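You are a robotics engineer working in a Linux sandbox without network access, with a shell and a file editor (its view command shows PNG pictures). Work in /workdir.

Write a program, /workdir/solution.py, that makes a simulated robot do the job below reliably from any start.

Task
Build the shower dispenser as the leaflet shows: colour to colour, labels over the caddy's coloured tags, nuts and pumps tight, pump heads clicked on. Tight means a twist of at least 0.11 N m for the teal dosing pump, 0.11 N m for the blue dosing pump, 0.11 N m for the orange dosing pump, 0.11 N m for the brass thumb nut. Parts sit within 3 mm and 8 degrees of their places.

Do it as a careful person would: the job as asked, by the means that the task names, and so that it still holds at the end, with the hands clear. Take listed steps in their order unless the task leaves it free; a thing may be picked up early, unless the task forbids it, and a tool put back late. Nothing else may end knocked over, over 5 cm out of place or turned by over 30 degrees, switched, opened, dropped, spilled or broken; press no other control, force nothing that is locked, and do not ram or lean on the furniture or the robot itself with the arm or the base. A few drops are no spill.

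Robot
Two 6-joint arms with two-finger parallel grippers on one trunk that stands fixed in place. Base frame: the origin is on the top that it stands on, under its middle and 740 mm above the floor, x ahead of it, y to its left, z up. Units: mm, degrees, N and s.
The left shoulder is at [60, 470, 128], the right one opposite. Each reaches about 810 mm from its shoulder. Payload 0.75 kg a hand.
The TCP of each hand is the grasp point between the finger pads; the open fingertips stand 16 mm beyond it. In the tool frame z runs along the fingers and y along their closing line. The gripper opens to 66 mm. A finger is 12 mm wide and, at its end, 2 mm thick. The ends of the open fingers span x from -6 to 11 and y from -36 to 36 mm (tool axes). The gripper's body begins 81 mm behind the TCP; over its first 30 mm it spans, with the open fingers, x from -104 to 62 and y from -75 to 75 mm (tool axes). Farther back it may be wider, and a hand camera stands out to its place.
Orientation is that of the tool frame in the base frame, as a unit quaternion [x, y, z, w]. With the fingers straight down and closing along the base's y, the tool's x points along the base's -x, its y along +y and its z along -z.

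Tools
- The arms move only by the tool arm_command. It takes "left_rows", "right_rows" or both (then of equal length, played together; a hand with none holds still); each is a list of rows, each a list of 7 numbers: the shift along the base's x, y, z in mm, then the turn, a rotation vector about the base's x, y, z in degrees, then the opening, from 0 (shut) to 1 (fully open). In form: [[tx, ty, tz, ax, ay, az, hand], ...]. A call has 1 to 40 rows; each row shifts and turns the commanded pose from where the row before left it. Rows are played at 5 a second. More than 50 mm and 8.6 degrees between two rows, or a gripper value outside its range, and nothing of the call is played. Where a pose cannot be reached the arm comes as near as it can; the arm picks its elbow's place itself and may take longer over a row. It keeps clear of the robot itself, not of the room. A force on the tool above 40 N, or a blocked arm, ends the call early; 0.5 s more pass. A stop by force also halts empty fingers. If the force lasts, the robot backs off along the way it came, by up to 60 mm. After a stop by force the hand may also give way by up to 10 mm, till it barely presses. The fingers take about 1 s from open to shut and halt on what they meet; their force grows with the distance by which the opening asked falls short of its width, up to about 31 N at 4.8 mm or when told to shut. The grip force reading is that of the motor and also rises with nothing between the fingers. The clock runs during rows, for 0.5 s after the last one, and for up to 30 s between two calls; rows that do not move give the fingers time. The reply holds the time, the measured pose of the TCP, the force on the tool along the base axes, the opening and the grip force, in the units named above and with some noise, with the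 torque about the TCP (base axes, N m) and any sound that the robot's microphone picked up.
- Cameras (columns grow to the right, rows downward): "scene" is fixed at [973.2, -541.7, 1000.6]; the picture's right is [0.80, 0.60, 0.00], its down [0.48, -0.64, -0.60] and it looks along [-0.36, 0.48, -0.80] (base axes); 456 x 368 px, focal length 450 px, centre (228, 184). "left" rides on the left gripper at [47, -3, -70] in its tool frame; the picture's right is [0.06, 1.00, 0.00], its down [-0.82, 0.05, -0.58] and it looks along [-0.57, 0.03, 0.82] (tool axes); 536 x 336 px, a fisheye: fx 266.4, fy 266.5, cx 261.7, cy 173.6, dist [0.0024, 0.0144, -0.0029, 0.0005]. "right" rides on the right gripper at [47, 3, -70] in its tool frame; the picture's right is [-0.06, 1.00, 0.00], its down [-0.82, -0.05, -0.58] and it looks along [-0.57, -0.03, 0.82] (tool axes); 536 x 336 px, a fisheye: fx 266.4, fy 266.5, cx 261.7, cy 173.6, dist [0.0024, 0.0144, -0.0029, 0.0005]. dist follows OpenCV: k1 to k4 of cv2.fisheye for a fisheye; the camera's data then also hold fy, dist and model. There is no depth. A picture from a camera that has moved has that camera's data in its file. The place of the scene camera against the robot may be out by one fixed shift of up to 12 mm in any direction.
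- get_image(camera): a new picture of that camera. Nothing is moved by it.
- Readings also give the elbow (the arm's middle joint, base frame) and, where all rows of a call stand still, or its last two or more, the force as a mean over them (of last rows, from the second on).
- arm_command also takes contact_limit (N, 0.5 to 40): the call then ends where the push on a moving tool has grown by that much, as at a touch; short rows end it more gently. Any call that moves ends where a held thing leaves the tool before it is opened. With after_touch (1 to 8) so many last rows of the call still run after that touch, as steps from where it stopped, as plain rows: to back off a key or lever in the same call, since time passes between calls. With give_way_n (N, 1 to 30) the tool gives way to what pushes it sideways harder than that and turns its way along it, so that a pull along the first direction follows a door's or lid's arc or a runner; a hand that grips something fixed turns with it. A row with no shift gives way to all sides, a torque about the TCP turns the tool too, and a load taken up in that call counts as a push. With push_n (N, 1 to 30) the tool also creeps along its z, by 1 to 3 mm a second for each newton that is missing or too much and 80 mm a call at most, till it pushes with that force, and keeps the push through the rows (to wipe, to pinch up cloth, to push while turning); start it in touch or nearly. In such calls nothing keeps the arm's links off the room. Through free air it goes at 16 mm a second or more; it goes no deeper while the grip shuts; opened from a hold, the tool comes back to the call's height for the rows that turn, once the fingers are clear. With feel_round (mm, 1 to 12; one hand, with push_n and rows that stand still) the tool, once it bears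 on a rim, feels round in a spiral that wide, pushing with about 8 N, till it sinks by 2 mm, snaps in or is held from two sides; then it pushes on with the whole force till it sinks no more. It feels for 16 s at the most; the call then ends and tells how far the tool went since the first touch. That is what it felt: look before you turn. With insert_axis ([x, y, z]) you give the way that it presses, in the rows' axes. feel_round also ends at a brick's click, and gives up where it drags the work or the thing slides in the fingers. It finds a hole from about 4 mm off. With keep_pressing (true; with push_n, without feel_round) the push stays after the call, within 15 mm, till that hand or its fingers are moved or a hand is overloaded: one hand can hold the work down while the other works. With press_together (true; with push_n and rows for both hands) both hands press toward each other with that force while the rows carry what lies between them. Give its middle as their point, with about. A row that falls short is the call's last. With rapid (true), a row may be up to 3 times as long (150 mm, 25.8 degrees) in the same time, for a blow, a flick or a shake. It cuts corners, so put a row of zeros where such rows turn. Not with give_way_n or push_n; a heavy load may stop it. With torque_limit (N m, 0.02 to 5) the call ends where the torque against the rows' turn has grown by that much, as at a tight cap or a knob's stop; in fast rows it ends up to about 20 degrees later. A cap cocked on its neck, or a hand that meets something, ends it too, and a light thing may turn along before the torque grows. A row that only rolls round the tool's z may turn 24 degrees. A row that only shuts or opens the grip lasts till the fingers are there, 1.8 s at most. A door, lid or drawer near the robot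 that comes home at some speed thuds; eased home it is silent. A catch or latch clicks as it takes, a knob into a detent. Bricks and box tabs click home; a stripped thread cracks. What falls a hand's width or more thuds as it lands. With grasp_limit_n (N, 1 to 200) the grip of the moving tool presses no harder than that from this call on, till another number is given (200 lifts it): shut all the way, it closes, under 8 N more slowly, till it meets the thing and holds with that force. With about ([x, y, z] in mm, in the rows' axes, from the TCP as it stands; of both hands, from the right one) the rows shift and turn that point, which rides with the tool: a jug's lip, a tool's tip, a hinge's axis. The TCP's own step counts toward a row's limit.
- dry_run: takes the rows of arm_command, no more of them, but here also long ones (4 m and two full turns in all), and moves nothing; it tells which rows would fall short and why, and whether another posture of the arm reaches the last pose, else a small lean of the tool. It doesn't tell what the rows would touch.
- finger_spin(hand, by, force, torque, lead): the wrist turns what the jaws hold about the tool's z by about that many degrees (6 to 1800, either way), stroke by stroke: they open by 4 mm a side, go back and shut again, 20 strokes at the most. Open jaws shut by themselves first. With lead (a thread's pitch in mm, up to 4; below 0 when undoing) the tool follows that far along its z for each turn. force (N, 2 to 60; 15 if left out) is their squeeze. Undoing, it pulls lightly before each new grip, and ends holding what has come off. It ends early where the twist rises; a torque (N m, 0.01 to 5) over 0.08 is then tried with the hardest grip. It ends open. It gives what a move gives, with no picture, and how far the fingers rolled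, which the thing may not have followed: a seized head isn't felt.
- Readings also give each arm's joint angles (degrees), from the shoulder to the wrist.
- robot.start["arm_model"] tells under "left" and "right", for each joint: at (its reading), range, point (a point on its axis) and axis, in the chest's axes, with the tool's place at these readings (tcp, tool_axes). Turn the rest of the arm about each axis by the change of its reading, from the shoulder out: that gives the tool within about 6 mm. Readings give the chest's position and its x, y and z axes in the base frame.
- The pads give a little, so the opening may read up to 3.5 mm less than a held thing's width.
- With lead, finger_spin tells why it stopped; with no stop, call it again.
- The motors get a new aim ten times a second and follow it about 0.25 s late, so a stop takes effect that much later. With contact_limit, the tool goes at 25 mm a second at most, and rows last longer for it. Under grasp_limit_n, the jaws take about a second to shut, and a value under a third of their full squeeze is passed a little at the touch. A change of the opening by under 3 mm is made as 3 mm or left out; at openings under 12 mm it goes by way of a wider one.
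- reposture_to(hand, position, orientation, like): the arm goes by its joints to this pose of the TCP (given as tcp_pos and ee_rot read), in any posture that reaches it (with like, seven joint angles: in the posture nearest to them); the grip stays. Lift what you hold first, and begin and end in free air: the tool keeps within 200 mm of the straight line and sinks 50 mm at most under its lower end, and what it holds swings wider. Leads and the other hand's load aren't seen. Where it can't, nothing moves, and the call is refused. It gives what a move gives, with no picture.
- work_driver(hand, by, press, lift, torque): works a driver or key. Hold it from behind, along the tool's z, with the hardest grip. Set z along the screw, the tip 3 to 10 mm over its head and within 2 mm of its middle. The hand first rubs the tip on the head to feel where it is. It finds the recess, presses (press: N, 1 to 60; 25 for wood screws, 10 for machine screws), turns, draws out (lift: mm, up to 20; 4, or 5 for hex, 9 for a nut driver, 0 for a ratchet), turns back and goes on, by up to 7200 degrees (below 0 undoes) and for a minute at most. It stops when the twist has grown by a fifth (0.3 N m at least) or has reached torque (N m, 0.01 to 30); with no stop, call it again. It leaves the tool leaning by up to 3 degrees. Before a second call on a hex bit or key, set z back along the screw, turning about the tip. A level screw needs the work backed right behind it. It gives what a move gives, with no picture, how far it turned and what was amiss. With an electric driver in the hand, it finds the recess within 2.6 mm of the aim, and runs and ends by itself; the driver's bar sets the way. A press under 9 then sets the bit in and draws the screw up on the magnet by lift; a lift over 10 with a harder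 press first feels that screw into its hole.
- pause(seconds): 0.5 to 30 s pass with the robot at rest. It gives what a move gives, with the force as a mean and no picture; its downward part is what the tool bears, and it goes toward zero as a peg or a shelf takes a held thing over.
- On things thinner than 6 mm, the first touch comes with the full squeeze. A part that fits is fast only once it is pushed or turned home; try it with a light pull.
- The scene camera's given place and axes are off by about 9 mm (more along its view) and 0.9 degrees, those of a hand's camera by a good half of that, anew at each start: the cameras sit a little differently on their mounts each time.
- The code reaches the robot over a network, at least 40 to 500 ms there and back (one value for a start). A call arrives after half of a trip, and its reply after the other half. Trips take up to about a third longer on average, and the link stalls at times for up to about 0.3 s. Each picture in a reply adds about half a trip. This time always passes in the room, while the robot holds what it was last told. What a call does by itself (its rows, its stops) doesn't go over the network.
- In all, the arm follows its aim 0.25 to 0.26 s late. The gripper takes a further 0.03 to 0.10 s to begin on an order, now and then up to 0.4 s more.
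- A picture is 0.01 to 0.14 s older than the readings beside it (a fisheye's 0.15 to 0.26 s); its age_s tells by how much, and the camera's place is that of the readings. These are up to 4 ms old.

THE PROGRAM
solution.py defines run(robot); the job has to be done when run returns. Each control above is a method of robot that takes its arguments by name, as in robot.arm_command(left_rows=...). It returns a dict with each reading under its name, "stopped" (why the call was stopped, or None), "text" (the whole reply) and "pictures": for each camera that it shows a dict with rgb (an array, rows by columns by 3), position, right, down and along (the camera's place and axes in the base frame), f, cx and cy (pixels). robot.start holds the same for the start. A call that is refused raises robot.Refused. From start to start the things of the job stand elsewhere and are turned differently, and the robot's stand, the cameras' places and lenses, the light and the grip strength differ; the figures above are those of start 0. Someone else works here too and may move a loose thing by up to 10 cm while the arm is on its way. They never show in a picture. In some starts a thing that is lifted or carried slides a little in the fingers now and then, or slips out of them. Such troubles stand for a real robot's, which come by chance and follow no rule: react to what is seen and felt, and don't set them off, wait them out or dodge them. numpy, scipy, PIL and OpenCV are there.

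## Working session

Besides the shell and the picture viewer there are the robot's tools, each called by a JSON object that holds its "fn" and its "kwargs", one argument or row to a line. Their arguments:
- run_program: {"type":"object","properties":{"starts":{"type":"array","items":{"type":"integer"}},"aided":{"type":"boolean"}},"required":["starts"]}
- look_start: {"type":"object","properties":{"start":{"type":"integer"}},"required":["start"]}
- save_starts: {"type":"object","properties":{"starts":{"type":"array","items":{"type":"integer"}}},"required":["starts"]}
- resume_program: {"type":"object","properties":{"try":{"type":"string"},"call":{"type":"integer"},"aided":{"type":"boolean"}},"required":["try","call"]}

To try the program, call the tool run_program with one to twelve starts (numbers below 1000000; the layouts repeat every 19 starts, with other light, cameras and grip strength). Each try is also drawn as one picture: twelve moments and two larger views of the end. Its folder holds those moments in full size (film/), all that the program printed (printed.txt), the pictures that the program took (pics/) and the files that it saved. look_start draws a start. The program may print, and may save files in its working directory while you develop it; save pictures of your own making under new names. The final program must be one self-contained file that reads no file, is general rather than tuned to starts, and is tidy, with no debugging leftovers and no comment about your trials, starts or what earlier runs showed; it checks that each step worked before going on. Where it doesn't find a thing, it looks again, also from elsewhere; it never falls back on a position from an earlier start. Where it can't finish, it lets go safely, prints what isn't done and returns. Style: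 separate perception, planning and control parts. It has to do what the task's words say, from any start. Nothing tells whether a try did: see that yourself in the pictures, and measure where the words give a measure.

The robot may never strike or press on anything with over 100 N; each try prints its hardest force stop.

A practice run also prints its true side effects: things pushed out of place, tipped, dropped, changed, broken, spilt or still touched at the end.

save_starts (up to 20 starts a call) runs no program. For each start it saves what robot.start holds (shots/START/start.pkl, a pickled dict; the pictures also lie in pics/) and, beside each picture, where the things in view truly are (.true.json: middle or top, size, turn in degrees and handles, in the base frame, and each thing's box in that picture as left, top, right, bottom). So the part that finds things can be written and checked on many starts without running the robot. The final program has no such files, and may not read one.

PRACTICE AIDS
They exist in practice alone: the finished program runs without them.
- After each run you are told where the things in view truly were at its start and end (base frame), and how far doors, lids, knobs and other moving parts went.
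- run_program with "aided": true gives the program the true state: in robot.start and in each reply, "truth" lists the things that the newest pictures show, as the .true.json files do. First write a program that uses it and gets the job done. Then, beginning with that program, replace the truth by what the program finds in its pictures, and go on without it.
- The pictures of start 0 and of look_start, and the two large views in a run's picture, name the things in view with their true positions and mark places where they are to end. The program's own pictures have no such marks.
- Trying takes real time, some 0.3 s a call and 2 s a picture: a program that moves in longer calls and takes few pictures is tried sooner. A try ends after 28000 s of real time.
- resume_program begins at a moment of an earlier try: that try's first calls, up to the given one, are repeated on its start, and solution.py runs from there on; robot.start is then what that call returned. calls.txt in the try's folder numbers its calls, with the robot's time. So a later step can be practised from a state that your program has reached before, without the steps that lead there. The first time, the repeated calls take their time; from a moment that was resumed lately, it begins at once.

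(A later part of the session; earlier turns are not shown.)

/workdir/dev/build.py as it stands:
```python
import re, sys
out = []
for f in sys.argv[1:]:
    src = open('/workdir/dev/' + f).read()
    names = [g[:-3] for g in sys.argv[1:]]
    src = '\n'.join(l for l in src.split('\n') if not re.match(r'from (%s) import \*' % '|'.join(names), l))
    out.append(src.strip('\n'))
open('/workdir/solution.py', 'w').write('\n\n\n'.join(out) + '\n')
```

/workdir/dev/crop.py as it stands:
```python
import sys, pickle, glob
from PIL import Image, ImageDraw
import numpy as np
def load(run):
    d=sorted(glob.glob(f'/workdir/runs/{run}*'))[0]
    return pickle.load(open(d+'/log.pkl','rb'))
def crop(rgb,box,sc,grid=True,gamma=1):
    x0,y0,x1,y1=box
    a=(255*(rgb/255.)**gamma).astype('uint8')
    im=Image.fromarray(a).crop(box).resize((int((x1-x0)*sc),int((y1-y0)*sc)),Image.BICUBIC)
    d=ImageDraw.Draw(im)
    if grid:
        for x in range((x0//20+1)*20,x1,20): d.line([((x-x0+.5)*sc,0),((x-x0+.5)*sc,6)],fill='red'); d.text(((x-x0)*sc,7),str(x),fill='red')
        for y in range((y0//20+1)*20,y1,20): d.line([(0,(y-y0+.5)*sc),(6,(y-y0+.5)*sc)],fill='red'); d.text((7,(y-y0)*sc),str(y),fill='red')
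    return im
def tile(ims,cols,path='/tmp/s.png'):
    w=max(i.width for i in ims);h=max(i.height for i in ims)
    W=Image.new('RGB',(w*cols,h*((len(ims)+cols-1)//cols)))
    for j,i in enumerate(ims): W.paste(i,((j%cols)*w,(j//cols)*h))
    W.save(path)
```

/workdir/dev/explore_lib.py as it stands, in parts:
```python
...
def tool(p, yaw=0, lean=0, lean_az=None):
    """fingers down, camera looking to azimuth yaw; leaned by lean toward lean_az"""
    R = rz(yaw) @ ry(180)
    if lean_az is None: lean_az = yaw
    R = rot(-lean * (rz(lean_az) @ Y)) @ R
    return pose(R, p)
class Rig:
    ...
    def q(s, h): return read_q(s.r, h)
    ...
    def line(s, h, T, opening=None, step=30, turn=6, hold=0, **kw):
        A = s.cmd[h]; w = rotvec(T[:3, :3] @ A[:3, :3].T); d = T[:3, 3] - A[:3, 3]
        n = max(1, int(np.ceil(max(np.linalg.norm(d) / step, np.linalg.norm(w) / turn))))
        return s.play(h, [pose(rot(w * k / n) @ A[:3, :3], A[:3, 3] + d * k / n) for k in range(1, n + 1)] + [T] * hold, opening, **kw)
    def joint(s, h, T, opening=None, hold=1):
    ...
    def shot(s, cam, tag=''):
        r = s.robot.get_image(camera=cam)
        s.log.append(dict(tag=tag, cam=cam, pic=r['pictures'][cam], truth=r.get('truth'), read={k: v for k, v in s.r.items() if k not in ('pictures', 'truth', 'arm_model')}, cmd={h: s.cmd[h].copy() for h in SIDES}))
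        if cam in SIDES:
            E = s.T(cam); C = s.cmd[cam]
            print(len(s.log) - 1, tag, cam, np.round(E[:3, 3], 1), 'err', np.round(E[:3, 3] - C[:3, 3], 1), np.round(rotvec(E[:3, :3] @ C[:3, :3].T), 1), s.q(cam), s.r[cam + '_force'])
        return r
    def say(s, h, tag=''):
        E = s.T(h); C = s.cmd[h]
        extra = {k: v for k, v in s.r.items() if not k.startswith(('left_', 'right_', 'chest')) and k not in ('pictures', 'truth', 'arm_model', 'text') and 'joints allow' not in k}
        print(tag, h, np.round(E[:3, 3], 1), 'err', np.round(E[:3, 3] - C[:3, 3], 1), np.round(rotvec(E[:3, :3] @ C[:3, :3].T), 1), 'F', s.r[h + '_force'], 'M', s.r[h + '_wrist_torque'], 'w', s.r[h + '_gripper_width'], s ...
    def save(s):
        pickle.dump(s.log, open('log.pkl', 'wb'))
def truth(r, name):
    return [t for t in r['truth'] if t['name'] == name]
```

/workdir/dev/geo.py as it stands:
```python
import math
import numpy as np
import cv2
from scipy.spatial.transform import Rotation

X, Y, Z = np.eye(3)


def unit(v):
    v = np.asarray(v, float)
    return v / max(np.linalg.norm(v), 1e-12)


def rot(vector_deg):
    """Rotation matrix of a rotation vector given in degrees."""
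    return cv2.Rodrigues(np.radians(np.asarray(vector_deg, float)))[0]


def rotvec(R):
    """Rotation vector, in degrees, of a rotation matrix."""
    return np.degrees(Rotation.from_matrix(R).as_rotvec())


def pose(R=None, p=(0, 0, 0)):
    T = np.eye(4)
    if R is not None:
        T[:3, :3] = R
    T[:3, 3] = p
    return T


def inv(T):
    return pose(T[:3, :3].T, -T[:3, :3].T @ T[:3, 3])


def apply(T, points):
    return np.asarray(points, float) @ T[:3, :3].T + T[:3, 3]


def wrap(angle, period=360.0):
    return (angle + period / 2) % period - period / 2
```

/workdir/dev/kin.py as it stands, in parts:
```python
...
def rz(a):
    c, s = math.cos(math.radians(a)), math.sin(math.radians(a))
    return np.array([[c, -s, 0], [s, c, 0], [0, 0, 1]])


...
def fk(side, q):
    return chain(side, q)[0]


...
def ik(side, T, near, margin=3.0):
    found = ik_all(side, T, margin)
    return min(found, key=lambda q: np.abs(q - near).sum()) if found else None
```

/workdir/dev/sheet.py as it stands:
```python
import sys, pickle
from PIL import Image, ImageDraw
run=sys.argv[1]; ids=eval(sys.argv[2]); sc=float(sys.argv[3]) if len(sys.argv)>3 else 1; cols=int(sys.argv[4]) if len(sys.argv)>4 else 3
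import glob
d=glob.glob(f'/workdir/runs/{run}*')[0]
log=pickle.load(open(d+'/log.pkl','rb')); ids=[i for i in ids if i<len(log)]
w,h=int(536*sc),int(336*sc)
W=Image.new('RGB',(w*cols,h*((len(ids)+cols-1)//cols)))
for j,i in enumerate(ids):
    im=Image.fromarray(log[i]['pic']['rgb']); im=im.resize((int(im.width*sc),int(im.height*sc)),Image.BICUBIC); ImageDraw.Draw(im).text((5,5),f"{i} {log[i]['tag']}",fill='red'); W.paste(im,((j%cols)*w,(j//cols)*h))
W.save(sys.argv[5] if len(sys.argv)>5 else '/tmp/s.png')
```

View /tmp/s.png

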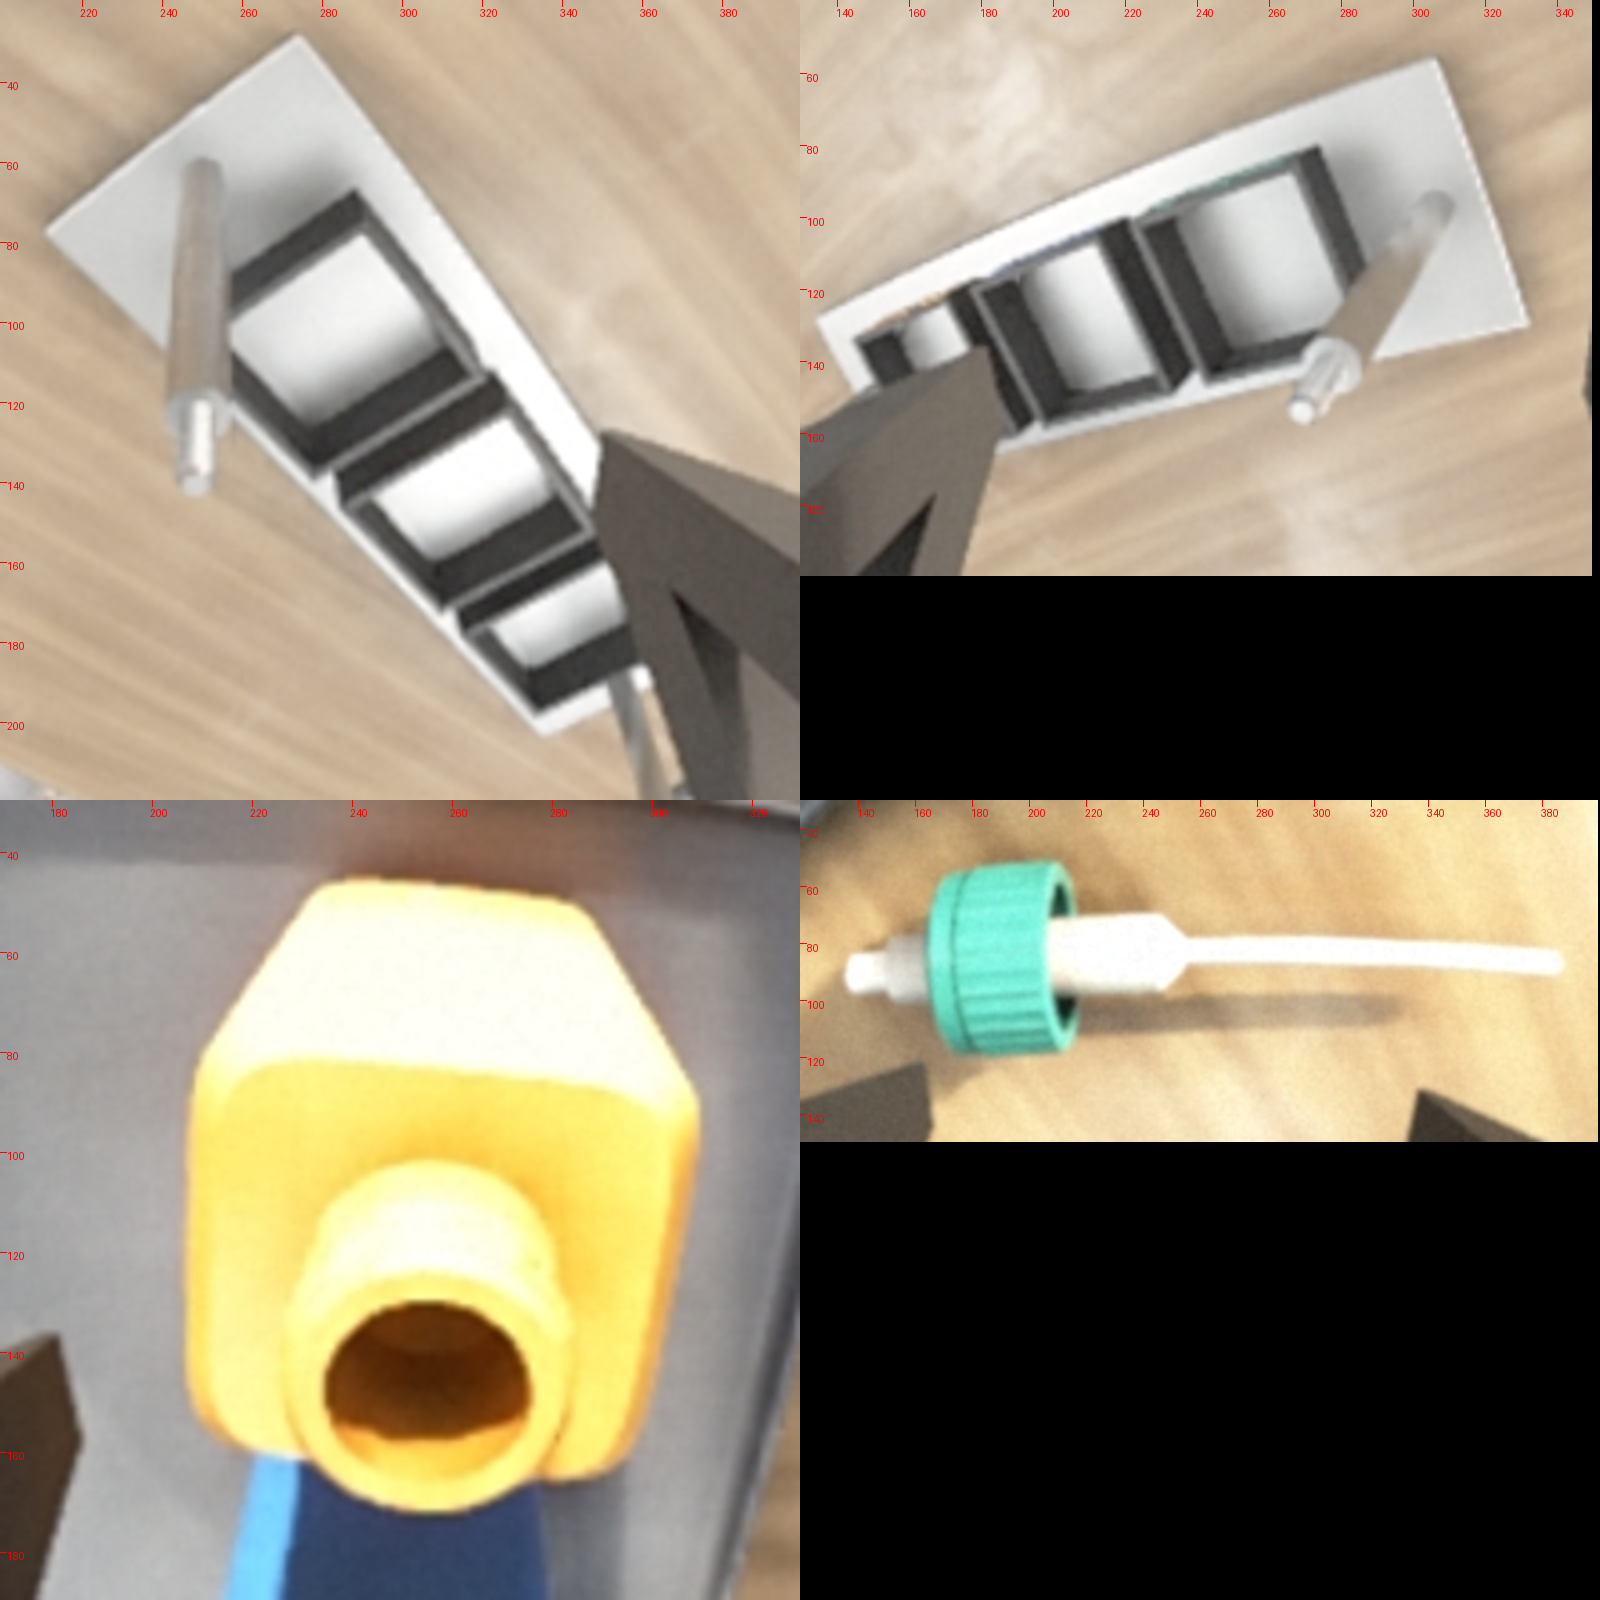

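View /tmp/s2.png

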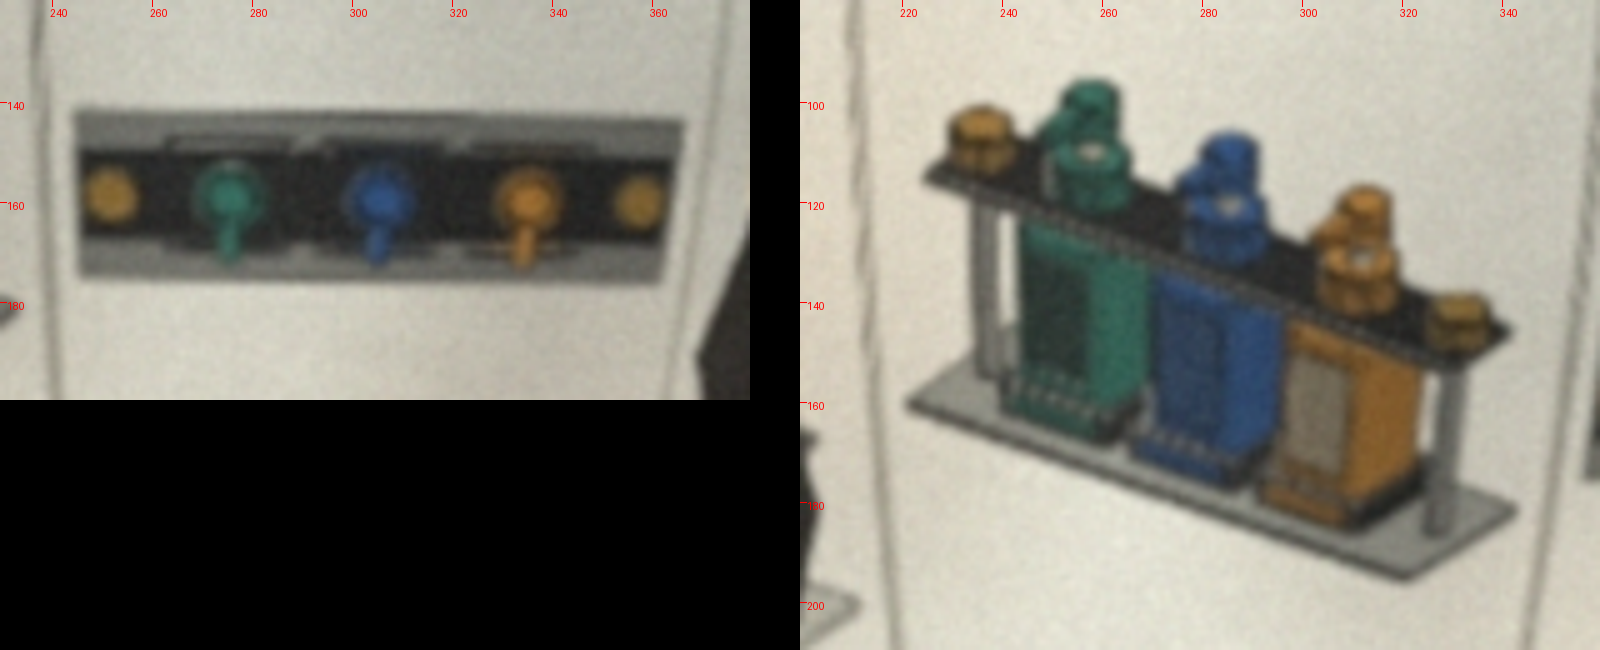

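```bash
cd /workdir/dev; cat > e2.py <<'EOF'
from explore_lib import *
CAMT = pose(np.array([[0,-0.817,-0.574],[1,0,0],[0,-0.574,0.819]]), (47,0,-70))
def hand_pts(T):
    P=[]
    for z,x0,x1,y in [(16,-6,11,37),(-10,-12,16,48),(-45,-18,25,65),(-81,-45,62,75),(-140,-45,62,75),(-200,-40,40,45),(-245,-40,40,45)]:
        for x in np.linspace(x0,x1,4):
            for yy in np.linspace(-y,y,7): P.append((x,yy,z))
    for z in (-81,-135):
        for x in (-104,-75):
            for y in (-25,0,25): P.append((x,y,z))
    P.append((60,0,-55))
    return apply(T,P)
def boxes(r):
    B=[]
    for t in r['truth']:
        if t['tilt']>10: B.append((pose(None,t['centre']),np.array([70,70,20])))
        else: B.append((pose(rz(t['yaw']),t['centre']),np.array(t['size'])/2))
    return B
def clear(T,B,m):
    P=hand_pts(T)
    if P[:,2].min()<m: return False
    for Tb,h in B:
        if np.any(np.all(np.abs(apply(inv(Tb),P))<h+m,axis=1)): return False
    return True
def run(robot):
    g = Rig(robot); rng=np.random.default_rng(1)
    B=boxes(robot.start); st=robot.start
    def go(h,T):
        q0=g.q(h); q1=ik(h,T,q0,8)
        if q1 is None or abs(q1[3])>100 or q1[4]<15: return False
        if not all(clear(fk(h,q0+(q1-q0)*s),B,22 if s>0.15 else 5) for s in np.linspace(0.05,1,20)): return False
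        g.joint(h,T); return True
    def views(h,name,n,dist,k=0):
        c=np.array(truth(st,name)[k]['centre']); done=0
        for _ in range(3000):
            R=tool((0,0,0),rng.uniform(-180,180),rng.uniform(0,50),rng.uniform(-180,180))
            C=R@CAMT
            d=rng.uniform(*dist); aim=unit(C[:3,2]-rng.uniform(0.1,0.35)*C[:3,1])
            R[:3,3]=c-aim*d-C[:3,3]
            if go(h,R):
                g.shot(h,name); done+=1
                if done==n: return
    try:
        L='left';R='right'
        g.line(R,tool((340,-100,300),0)); g.joint(R,tool((400,-400,250),0))
        g.shot('scene')
        views(L,'dispenser caddy',14,(170,300))
        views(L,'pump parts tray',8,(200,330))
        views(L,'teal pump head',5,(110,160))
        views(L,'brass thumb nut',4,(110,160))
        views(L,'orange dosing pump',5,(110,170))
        g.line(L,pose(g.cmd[L][:3,:3],g.cmd[L][:3,3]+[0,0,120]))
        g.joint(L,tool((400,400,250),0))
        for o in (0.75,0.5,0.25,0,1):
            g.line(L,g.cmd[L],o,hold=3); g.shot(L,'open%g'%o)
            g.line(R,g.cmd[R],o,hold=3); g.shot(R,'open%g'%o)
        views(R,'dispenser caddy',14,(170,300))
        views(R,'locking bar',8,(150,280))
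        views(R,'teal pump bottle',5,(140,200))
        views(R,'orange pump bottle',5,(140,200))
        g.line(R,pose(g.cmd[R][:3,:3],g.cmd[R][:3,3]+[0,0,60]))
        g.joint(R,tool((400,-400,250),0))
        c=truth(st,'dispenser caddy')[0]; Tc=pose(rz(c['yaw']),c['centre'][:2]+[0])
        p=apply(Tc,(66,60,16))
        g.joint(L,tool(p+[0,0,170],c['yaw']-90)); g.line(L,tool(p+[0,0,15],c['yaw']-90),0); g.shot(L,'push')
        for k in range(8):
            g.line(L,pose(g.cmd[L][:3,:3],g.cmd[L][:3,3]-6*Tc[:3,1])); g.say(L,'push')
        r=g.shot('scene'); print(truth(r,'dispenser caddy'))
        g.line(L,pose(g.cmd[L][:3,:3],g.cmd[L][:3,3]+20*Tc[:3,1]))
        g.line(L,pose(g.cmd[L][:3,:3],g.cmd[L][:3,3]+[0,0,150]))
    finally:
        g.save()
EOF
python3 build.py geo.py kin.py explore_lib.py e2.py
```

```text
(no output)
```

{"fn": "run_program", "kwargs": {
  "starts": [8],
  "aided": true
}}

```text
start 8: the program ran to its end; ended at 305 s after 150 calls; force stops 0; side effects: none; picture: runs/005_start8/film.png
truly, at the start (base frame, mm): dispenser caddy middle [449.0, -5.0, 64.0], turned 77.0 degrees; teal pump bottle middle [612.0, -295.0, 65.0], turned 82.0 degrees; blue pump bottle middle [531.0, -284.0, 65.0], turned 82.0 degrees; orange pump bottle middle [450.0, -272.0, 65.0], turned 82.0 degrees; locking bar middle [526.0, -404.0, 19.0], turned 172.0 degrees; teal dosing pump middle [684.0, 80.0, 15.0], turned 77.0 degrees; teal pump head middle [530.0, 260.0, 13.0], turned 92.0 degrees; blue dosing pump middle [653.0, 395.0, 19.0], turned -25.0 degrees; blue pump head middle [474.0, 358.0, 13.0], turned -18.0 degrees; orange dosing pump middle [538.0, 449.0, 15.0], turned 44.0 degrees; orange pump head middle [525.0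, 392.0, 13.0], turned 92.0 degrees; brass thumb nut middle [598.0, 288.0, 12.0], turned 92.0 degrees; brass thumb nut middle [596.0, 368.0, 12.0], turned 92.0 degrees; dispenser leaflet middle [191.0, -53.0, 133.0], turned 97.0 degrees; pump parts tray middle [522.0, 326.0, 49.0], turned 92.0 degrees
truly, at the end (base frame, mm): dispenser caddy middle [458.0, -9.0, 64.0], turned 74.0 degrees; teal pump bottle middle [612.0, -295.0, 65.0], turned 82.0 degrees; blue pump bottle middle [531.0, -284.0, 65.0], turned 82.0 degrees; orange pump bottle middle [450.0, -272.0, 65.0], turned 82.0 degrees; locking bar middle [526.0, -404.0, 19.0], turned 172.0 degrees; teal dosing pump middle [684.0, 80.0, 15.0], turned 77.0 degrees; teal pump head middle [530.0, 260.0, 13.0], turned 92.0 degrees; blue dosing pump middle [653.0, 395.0, 19.0], turned -25.0 degrees; blue pump head middle [474.0, 358.0, 13.0], turned -18.0 degrees; orange dosing pump middle [538.0, 449.0, 15.0], turned 44.0 degrees; orange pump head middle [525.0, 392.0, 13.0], turned 92.0 degrees; brass thumb nut middle [598.0, 288.0, 12.0], turned 92.0 degrees; brass thumb nut middle [596.0, 368.0, 12.0], turned 92.0 degrees; dispenser leaflet middle [191.0, -53.0, 133.0], turned 97.0 degrees; pump bottle tray middle [536.0, -335.0, 8.0], turned 82.0 degrees; pump parts tray middle [522.0, 326.0, 49.0], turned 92.0 degrees
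84.8 -377.7  111. ] err [-1.7 -0.  -8.6] [1.1 1.8 0.8] [ -6.9  39.1  67.6  51.2  83.1 -47. ] [9.7, -1.1, -0.9]
59 teal pump bottle right [ 604.3 -382.   139.8] err [-1.6 -4.9  0.4] [ 0.9  0.4 -1.3] [-6.9 44.2 52.4 49.9 91.6 13.4] [-10.5, 0.4, -2.2]
60 orange pump bottle right [ 438.9 -338.4  169.8] err [ 0.8 -4.   2. ] [0.8 2.9 0.1] [  7.1   4.  100.1  26.2  71.3 -86.9] [5.5, 0.3, 1.1]
61 orange pump bottle right [ 407.7 -364.6  134.2] err [-0.7 -0.6  3.9] [-0.1  2.6  1.4] [  -5.9   -5.1  128.7   60.    54.2 -135.8] [4.4, -0.3, 0.6]
62 orange pump bottle right [ 463.1 -364.3  135.4] err [-3.1 -3.4  4. ] [-0.7  2.5  0.3] [  -4.7   14.2  100.5   45.6   75.5 -160.6] [-4.9, 0.6, -0.9]
63 orange pump bottle right [ 451.3 -355.5  126. ] err [ 0.7 -4.   1. ] [0.  2.3 1.1] [  -0.3    7.9  107.8   40.5   63.9 -133. ] [5.6, -1.0, -0.2]
64 orange pump bottle right [ 449.5 -372.3  124.7] err [-1.4  0.2  1.9] [-0.7  2.6  1.1] [  -4.8    3.9  116.8   51.4   56.4 -161. ] [5.4, 0.0, -0.1]
65 push left [403.5  73.6  32.4] err [-1.9  0.8  1.4] [-0.5 -0.1 -0.2] [49.  39.5 67.8  0.2 72.3 35.7] [0.5, -1.2, 1.6]
push left [404.5  74.5  27.8] err [-6.7  3.  -3.2] [ 0.   0.3 -0.3] F [-5.9, 7.2, -0.2] M [-0.06, -0.05, 0.08] w 0.0 18.7 {'stopped': None, 'time': 295.2}
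push left [410.8  72.9  27.5] err [-6.3  2.8 -3.5] [ 0.2  0.3 -0.3] F [-6.1, 5.4, -0.8] M [-0.07, -0.05, 0.04] w 0.0 18.8 {'stopped': None, 'time': 296.1}
push left [416.9  71.3  27. ] err [-6.   2.5 -4. ] [ 0.2  0.3 -0.2] F [-6.2, 5.4, -0.9] M [-0.05, -0.03, 0.08] w 0.0 18.8 {'stopped': None, 'time': 297.0}
push left [422.5  70.4  25.6] err [-6.3  3.  -5.4] [ 0.2  0.3 -0.3] F [-6.9, 6.4, -0.1] M [-0.06, -0.03, 0.06] w 0.0 18.7 {'stopped': None, 'time': 297.9}
push left [426.8  68.2  26. ] err [-7.8  2.1 -5. ] [ 0.3  0.5 -0.4] F [-7.4, 7.9, 0.1] M [-0.07, -0.06, 0.09] w 0.0 19.0 {'stopped': None, 'time': 298.8}
push left [430.4  66.2  27. ] err [-10.1   1.5  -4. ] [ 0.3  0.8 -0.7] F [-10.3, 10.2, 2.3] M [-0.05, -0.08, 0.06] w 0.0 19.0 {'stopped': None, 'time': 299.6}
push left [435.6  63.5  28. ] err [-10.7   0.1  -3. ] [ 0.3  0.8 -0.8] F [-10.9, 8.8, 3.3] M [-0.09, -0.1, 0.03] w 0.0 19.2 {'stopped': None, 'time': 300.7}
push left [440.8  61.3  28.9] err [-11.4  -0.7  -2.1] [ 0.2  0.7 -0.9] F [-11.1, 10.2, 2.2] M [-0.08, -0.1, 0.05] w 0.0 18.6 {'stopped': None, 'time': 301.6}
[{'name': 'dispenser caddy', 'centre': [458.0, -10.0, 64.0], 'size': [266.0, 80.0, 128.0], 'yaw': 73.0, 'tilt': 0, 'foot_top_z': [0.0, 128.0]}]
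```

```bash
cd /workdir; python3 dev/sheet.py 005 "range(1,31)" 0.7 5 /tmp/s.png; python3 dev/sheet.py 005 "range(31,67)" 0.7 5 /tmp/s2.png; python3 -c "
import sys; sys.path.insert(0,'dev')
from crop import *
print([(i,l['tag'],l['cam']) for i,l in enumerate(load('005'))])"
```

```text
[(0, '', 'scene'), (1, 'dispenser caddy', 'left'), (2, 'dispenser caddy', 'left'), (3, 'dispenser caddy', 'left'), (4, 'dispenser caddy', 'left'), (5, 'dispenser caddy', 'left'), (6, 'dispenser caddy', 'left'), (7, 'dispenser caddy', 'left'), (8, 'dispenser caddy', 'left'), (9, 'dispenser caddy', 'left'), (10, 'dispenser caddy', 'left'), (11, 'dispenser caddy', 'left'), (12, 'dispenser caddy', 'left'), (13, 'dispenser caddy', 'left'), (14, 'dispenser caddy', 'left'), (15, 'pump parts tray', 'left'), (16, 'pump parts tray', 'left'), (17, 'pump parts tray', 'left'), (18, 'pump parts tray', 'left'), (19, 'pump parts tray', 'left'), (20, 'pump parts tray', 'left'), (21, 'pump parts tray', 'left'), (22, 'pump parts tray', 'left'), (23, 'open0.75', 'left'), (24, 'open0.75', 'right'), (25, 'open0.5', 'left'), (26, 'open0.5', 'right'), (27, 'open0.25', 'left'), (28, 'open0.25', 'right'), (29, 'open0', 'left'), (30, 'open0', 'right'), (31, 'open1', 'left'), (32, 'open1', 'right'), (33, 'dispenser caddy', 'right'), (34, 'dispenser caddy', 'right'), (35, 'dispenser caddy', 'right'), (36, 'dispenser caddy', 'right'), (37, 'dispenser caddy', 'right'), (38, 'dispenser caddy', 'right'), (39, 'dispenser caddy', 'right'), (40, 'dispenser caddy', 'right'), (41, 'dispenser caddy', 'right'), (42, 'dispenser caddy', 'right'), (43, 'dispenser caddy', 'right'), (44, 'dispenser caddy', 'right'), (45, 'dispenser caddy', 'right'), (46, 'dispenser caddy', 'right'), (47, 'locking bar', 'right'), (48, 'locking bar',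 'right'), (49, 'locking bar', 'right'), (50, 'locking bar', 'right'), (51, 'locking bar', 'right'), (52, 'locking bar', 'right'), (53, 'locking bar', 'right'), (54, 'locking bar', 'right'), (55, 'teal pump bottle', 'right'), (56, 'teal pump bottle', 'right'), (57, 'teal pump bottle', 'right'), (58, 'teal pump bottle', 'right'), (59, 'teal pump bottle', 'right'), (60, 'orange pump bottle', 'right'), (61, 'orange pump bottle', 'right'), (62, 'orange pump bottle', 'right'), (63, 'orange pump bottle', 'right'), (64, 'orange pump bottle', 'right'), (65, 'push', 'left'), (66, '', 'scene')]
```

View /tmp/s.png

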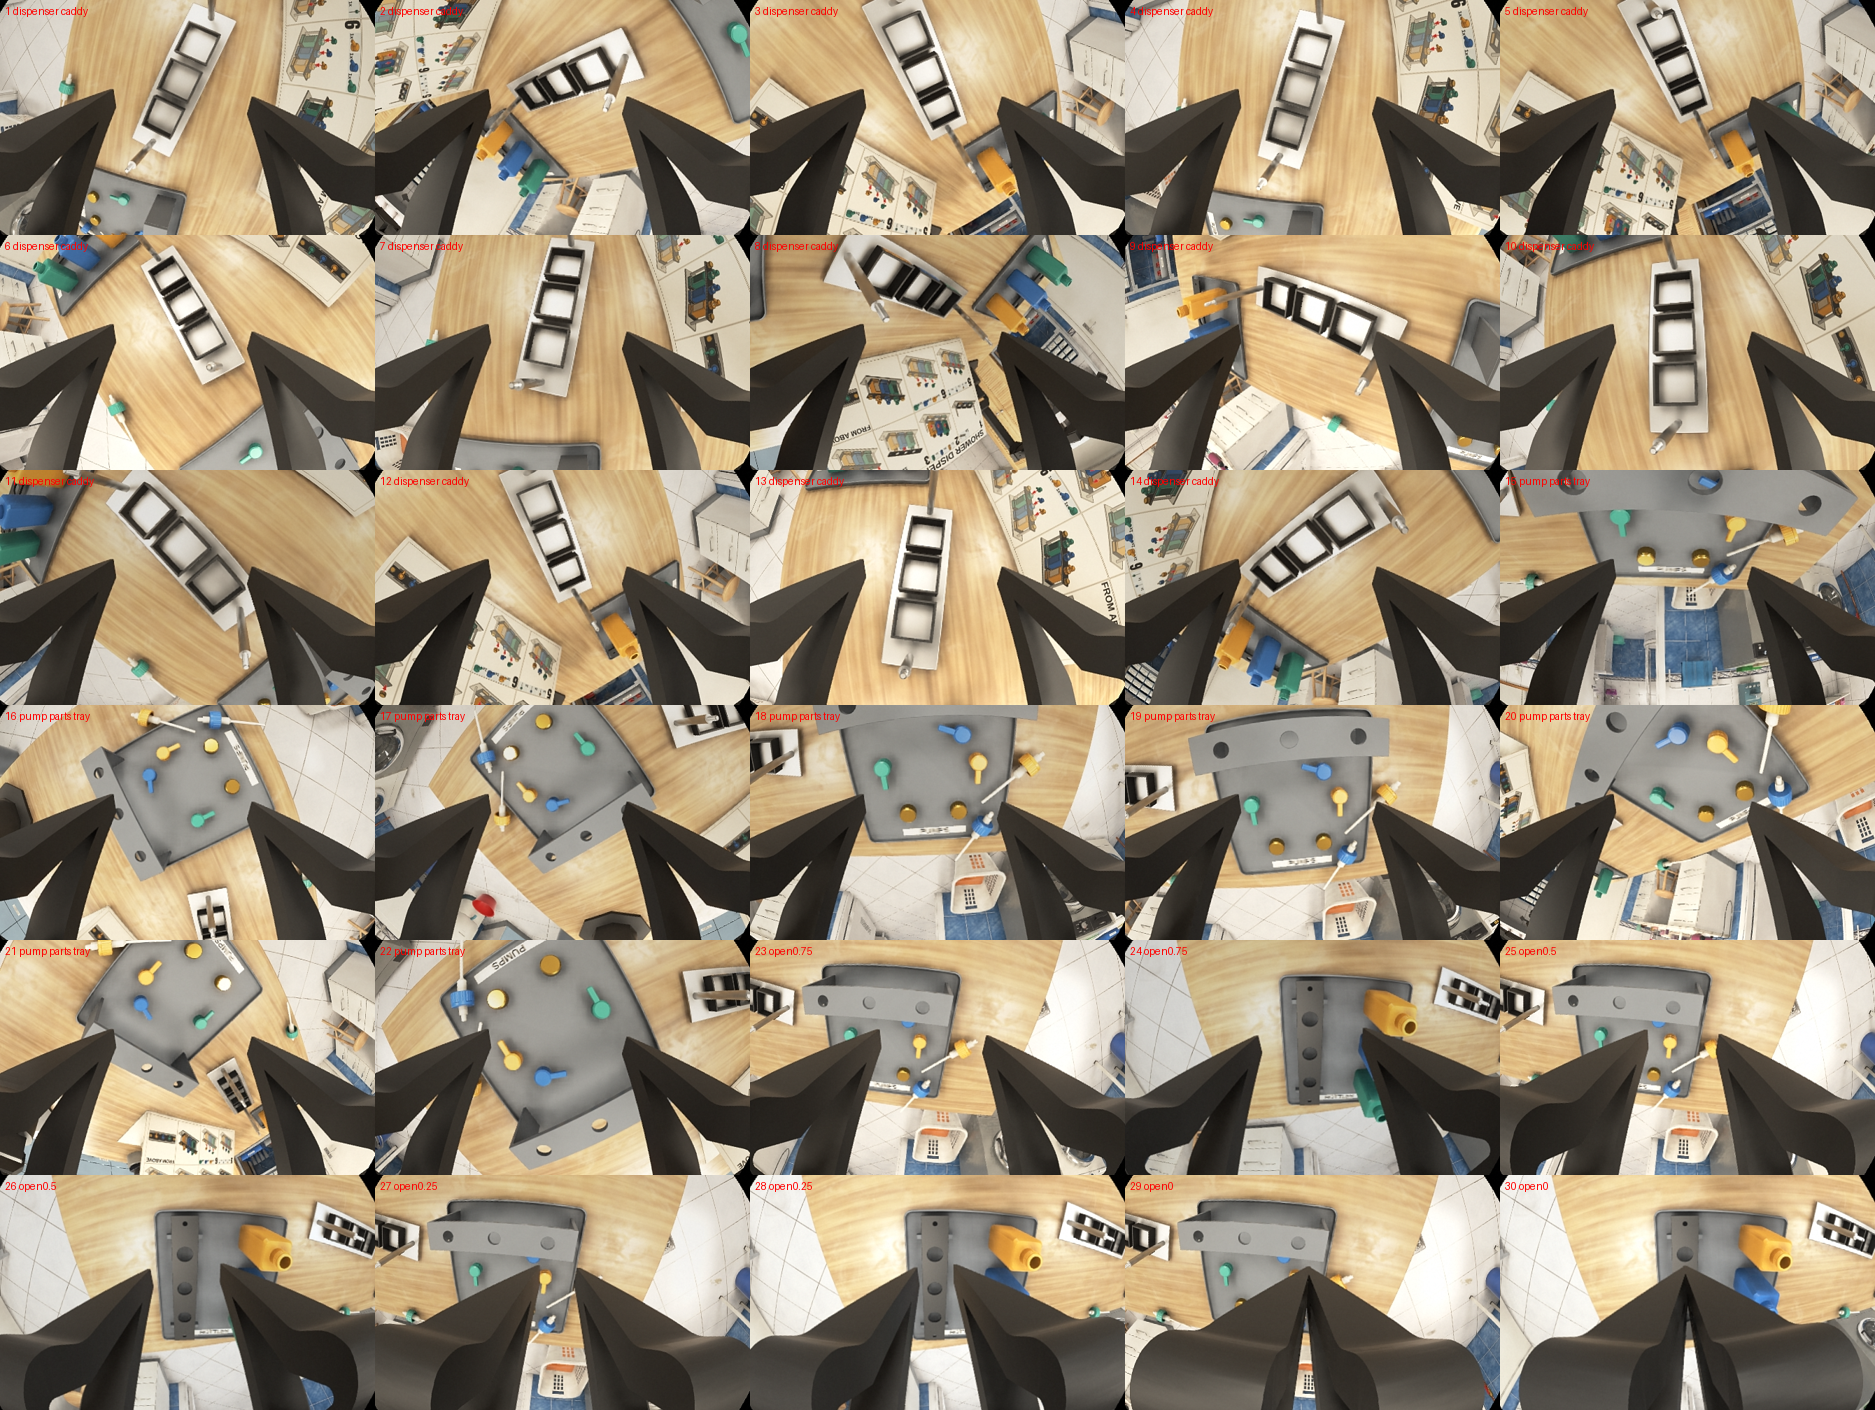

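View /tmp/s2.png

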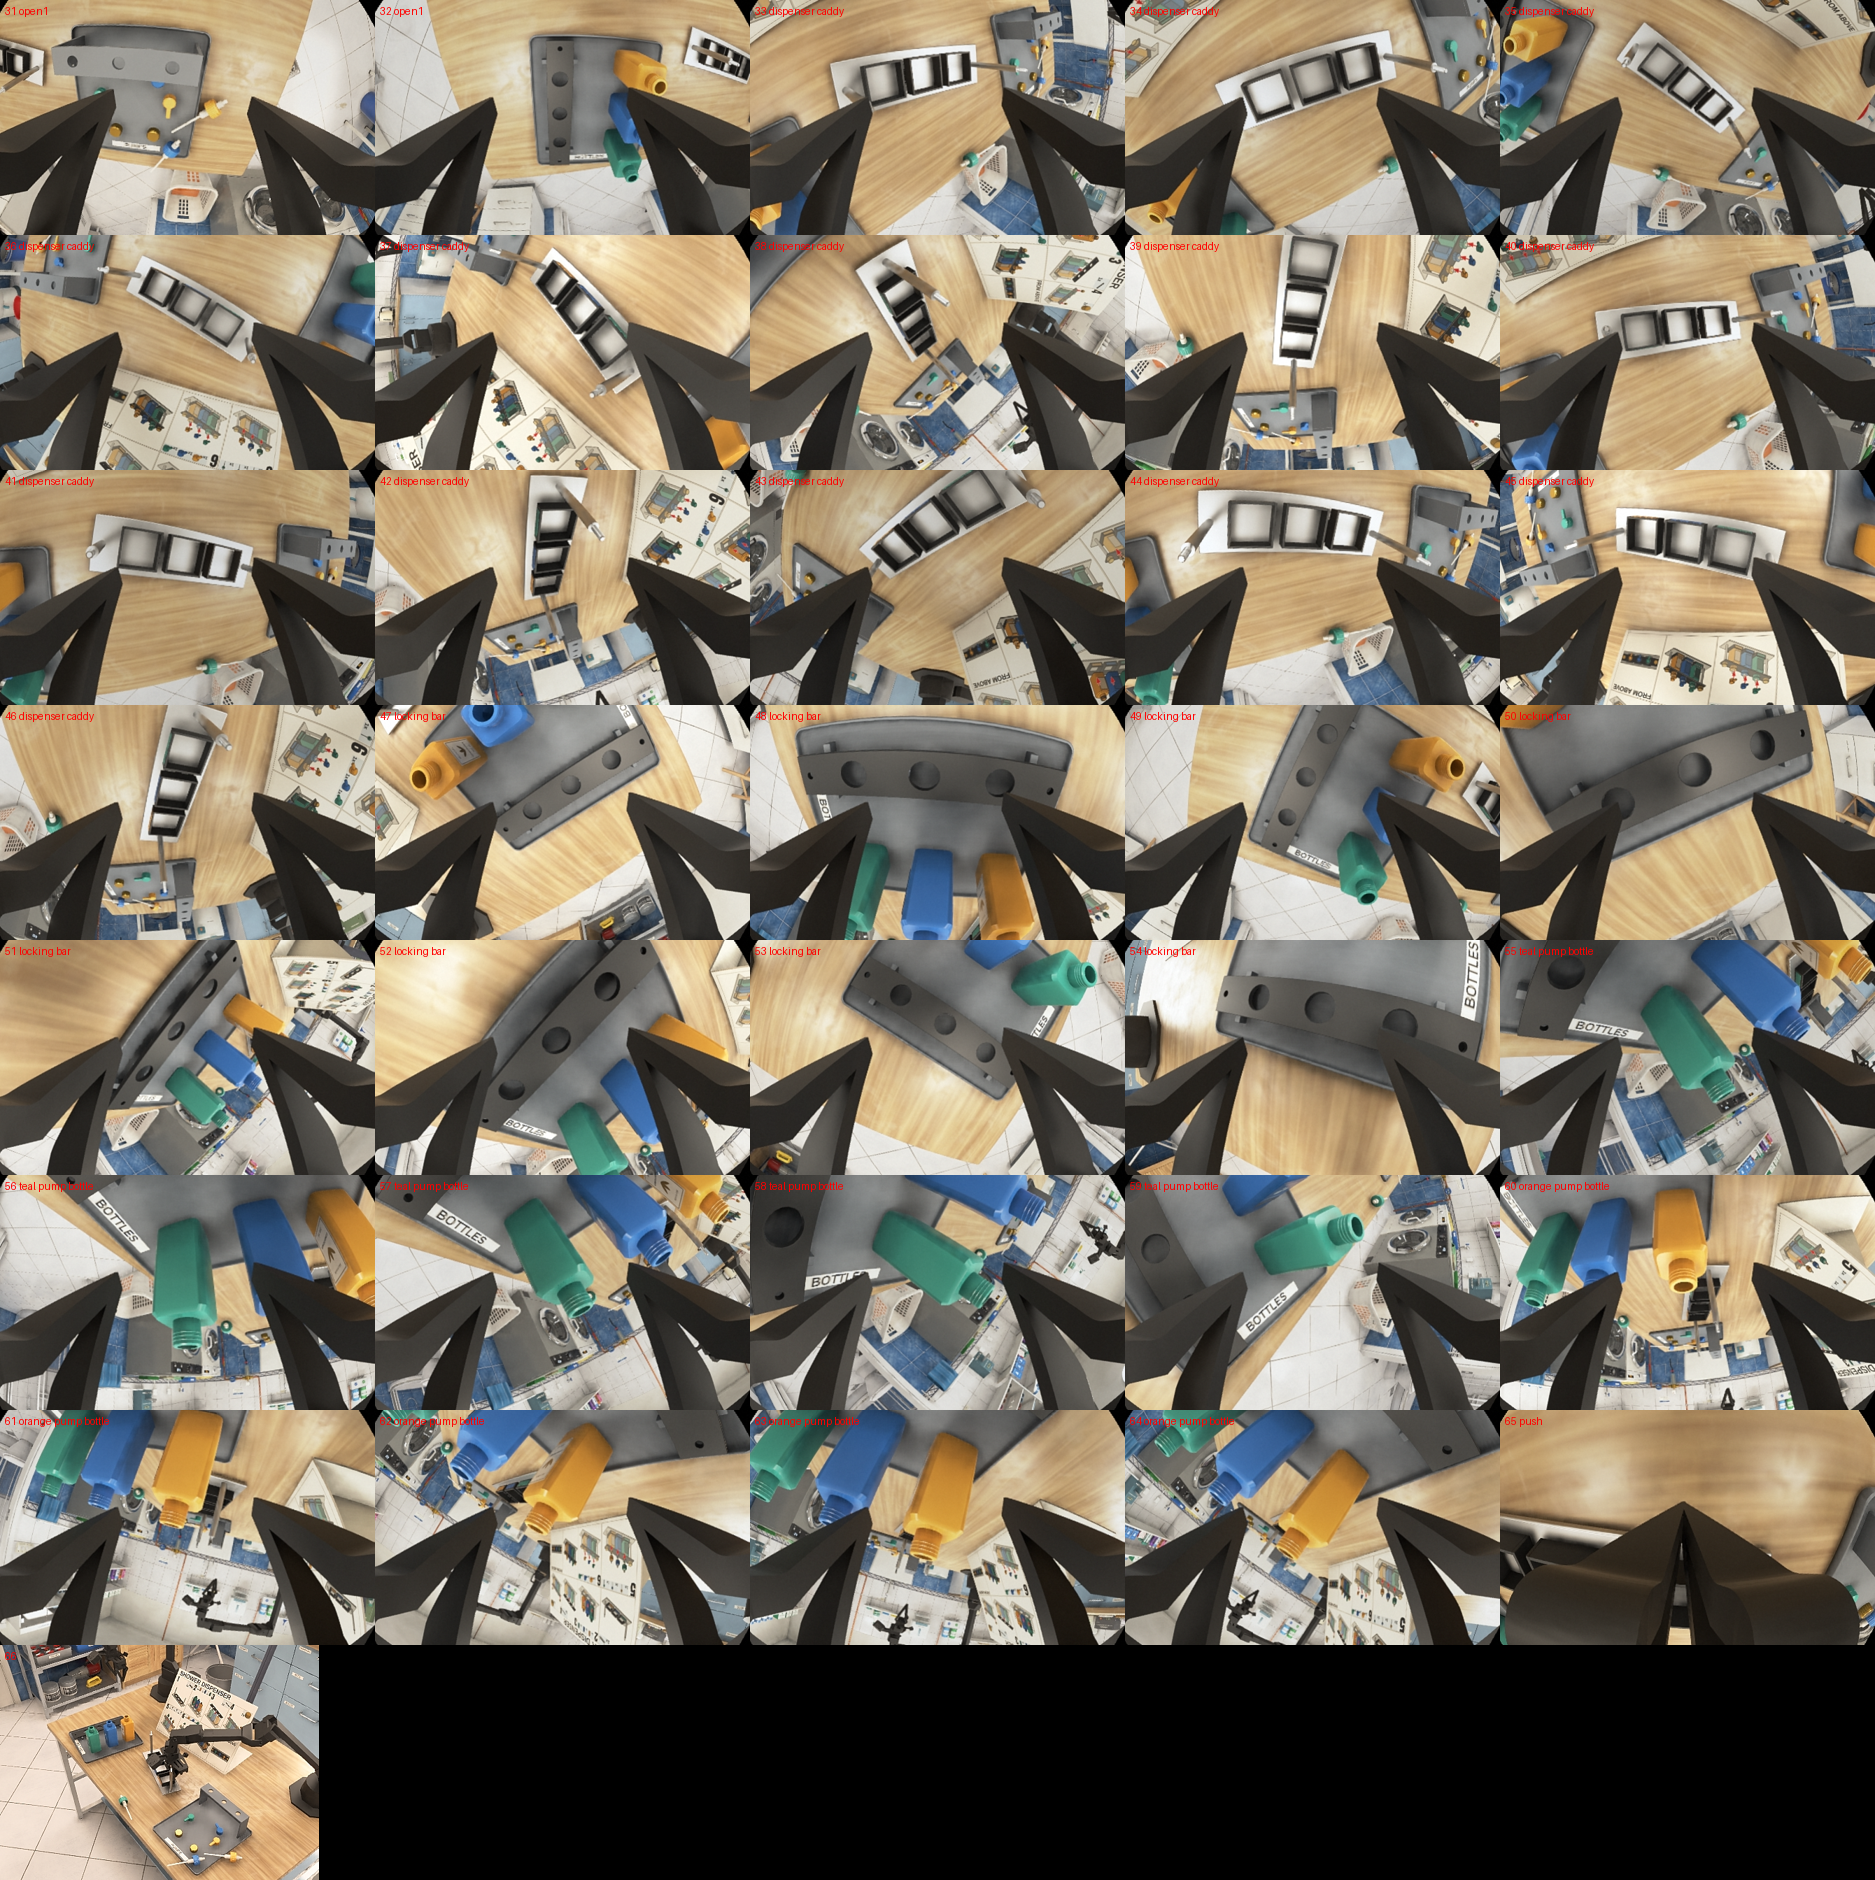

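```bash
cd /workdir/dev; cat > /tmp/t.py <<'EOF'
import sys; sys.path.insert(0,'/workdir/dev')
from kin import *
import json
from PIL import Image, ImageDraw
def rect(c,yaw,sx,sy): return (np.array([[-1,-1],[1,-1],[1,1],[-1,1]])*[sx/2,sy/2])@rz(yaw)[:2,:2].T+np.array(c[:2])
def sep(A,B):
    best=-1e9
    for P,Q in ((A,B),(B,A)):
        for i in range(2):
            e=unit(P[i+1]-P[i]); a=P@e;b=Q@e; best=max(best,a.min()-b.max(),b.min()-a.max())
    return best
W=Image.new('RGB',(5*380,4*330),'white')
for i in range(19):
    t=json.load(open(f'/workdir/shots/{i}/pics/000_scene.true.json'))['things']
    D={x['name']:x for x in t}
    obs=[rect(D[n]['centre'],D[n]['yaw'],*D[n]['size'][:2]) for n in ('dispenser leaflet','pump parts tray')]
    best=(1e9,)
    for yaw in range(20,100,5):
        for x in range(300,520,5):
            for y in range(-20,200,5):
                d=rz(yaw)[:2,0]*115
                r=max(np.linalg.norm(np.array([x,y])+s*d-[60,470]) for s in (-1,1))
                if r<best[0] and all(sep(rect((x,y),yaw,266,80),o)>10 for o in obs): best=(r,x,y,yaw)
    print(i,best)
    im=Image.new('RGB',(380,330),'white'); d=ImageDraw.Draw(im)
    f=lambda p:(float(340-(p[1]+100)*.48),float(325-(p[0]-150)*.5))
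    for o in obs: d.polygon([f(p) for p in o],outline='black')
    tr=D['pump parts tray']; Tt=pose(rz(tr['yaw']),tr['centre'])
    d.polygon([f(p) for p in rect(apply(Tt,(0,88,0)),tr['yaw'],212,40)],outline='gray',fill=(225,225,225))
    c=D['dispenser caddy']; d.polygon([f(p) for p in rect(c['centre'],c['yaw'],266,80)],outline='black')
    d.polygon([f(p) for p in rect(best[1:3],best[3],266,80)],outline='red')
    for x in t:
        col={'teal':'green','blue':'blue','orange':'orange','brass':'brown'}.get(x['name'].split()[0])
        if 'dosing' in x['name']:
            a=-rz(x['yaw'])[:,1]; c=np.array(x['centre'])
            d.line([f(c-62*a),f(c+62*a)],fill=col); d.polygon([f(p) for p in rect(c+35*a,x['yaw'],32,20)],fill=col)
        if 'head' in x['name'] or 'nut' in x['name']: d.polygon([f(p) for p in rect(x['centre'],x['yaw'],*x['size'][:2])],outline=col)
    d.line([f((690,-100)),f((690,600))],fill='gray')
    d.text((5,5),str(i),fill='red'); W.paste(im,((i%5)*380,(i//5)*330))
W.save('/tmp/s.png')
EOF
python3 /tmp/t.py
```

```text
0 (np.float64(505.5325635390509), 410, 125, 45)
1 (np.float64(463.24939287601876), 310, 195, 90)
2 (np.float64(582.9146750555295), 455, 60, 45)
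3 (np.float64(550.1464065951017), 415, 70, 40)
4 (np.float64(550.1464065951017), 415, 70, 40)
5 (np.float64(572.40039272222), 435, 60, 45)
6 (np.float64(546.1273821920269), 410, 70, 40)
7 (np.float64(569.1129223582026), 445, 70, 45)
8 (np.float64(471.16451369606887), 315, 195, 95)
9 (np.float64(476.8610459817122), 325, 195, 95)
10 (np.float64(547.1976557338696), 415, 75, 40)
11 (np.float64(473.9949662924838), 320, 195, 95)
12 (np.float64(587.9889359689452), 415, 20, 40)
13 (np.float64(562.2978943747374), 430, 70, 40)
14 (np.float64(549.1274094677634), 410, 65, 40)
15 (np.float64(476.8610459817122), 325, 195, 95)
16 (np.float64(548.3570290434589), 420, 80, 40)
17 (np.float64(476.8610459817122), 325, 195, 95)Traceback (most recent call last):
  File "/tmp/t.py", line 16, in <module>
    obs=[rect(D[n]['centre'],D[n]['yaw'],*D[n]['size'][:2]) for n in ('dispenser leaflet','pump parts tray')]
              ~^^^
KeyError: 'pump parts tray'
```

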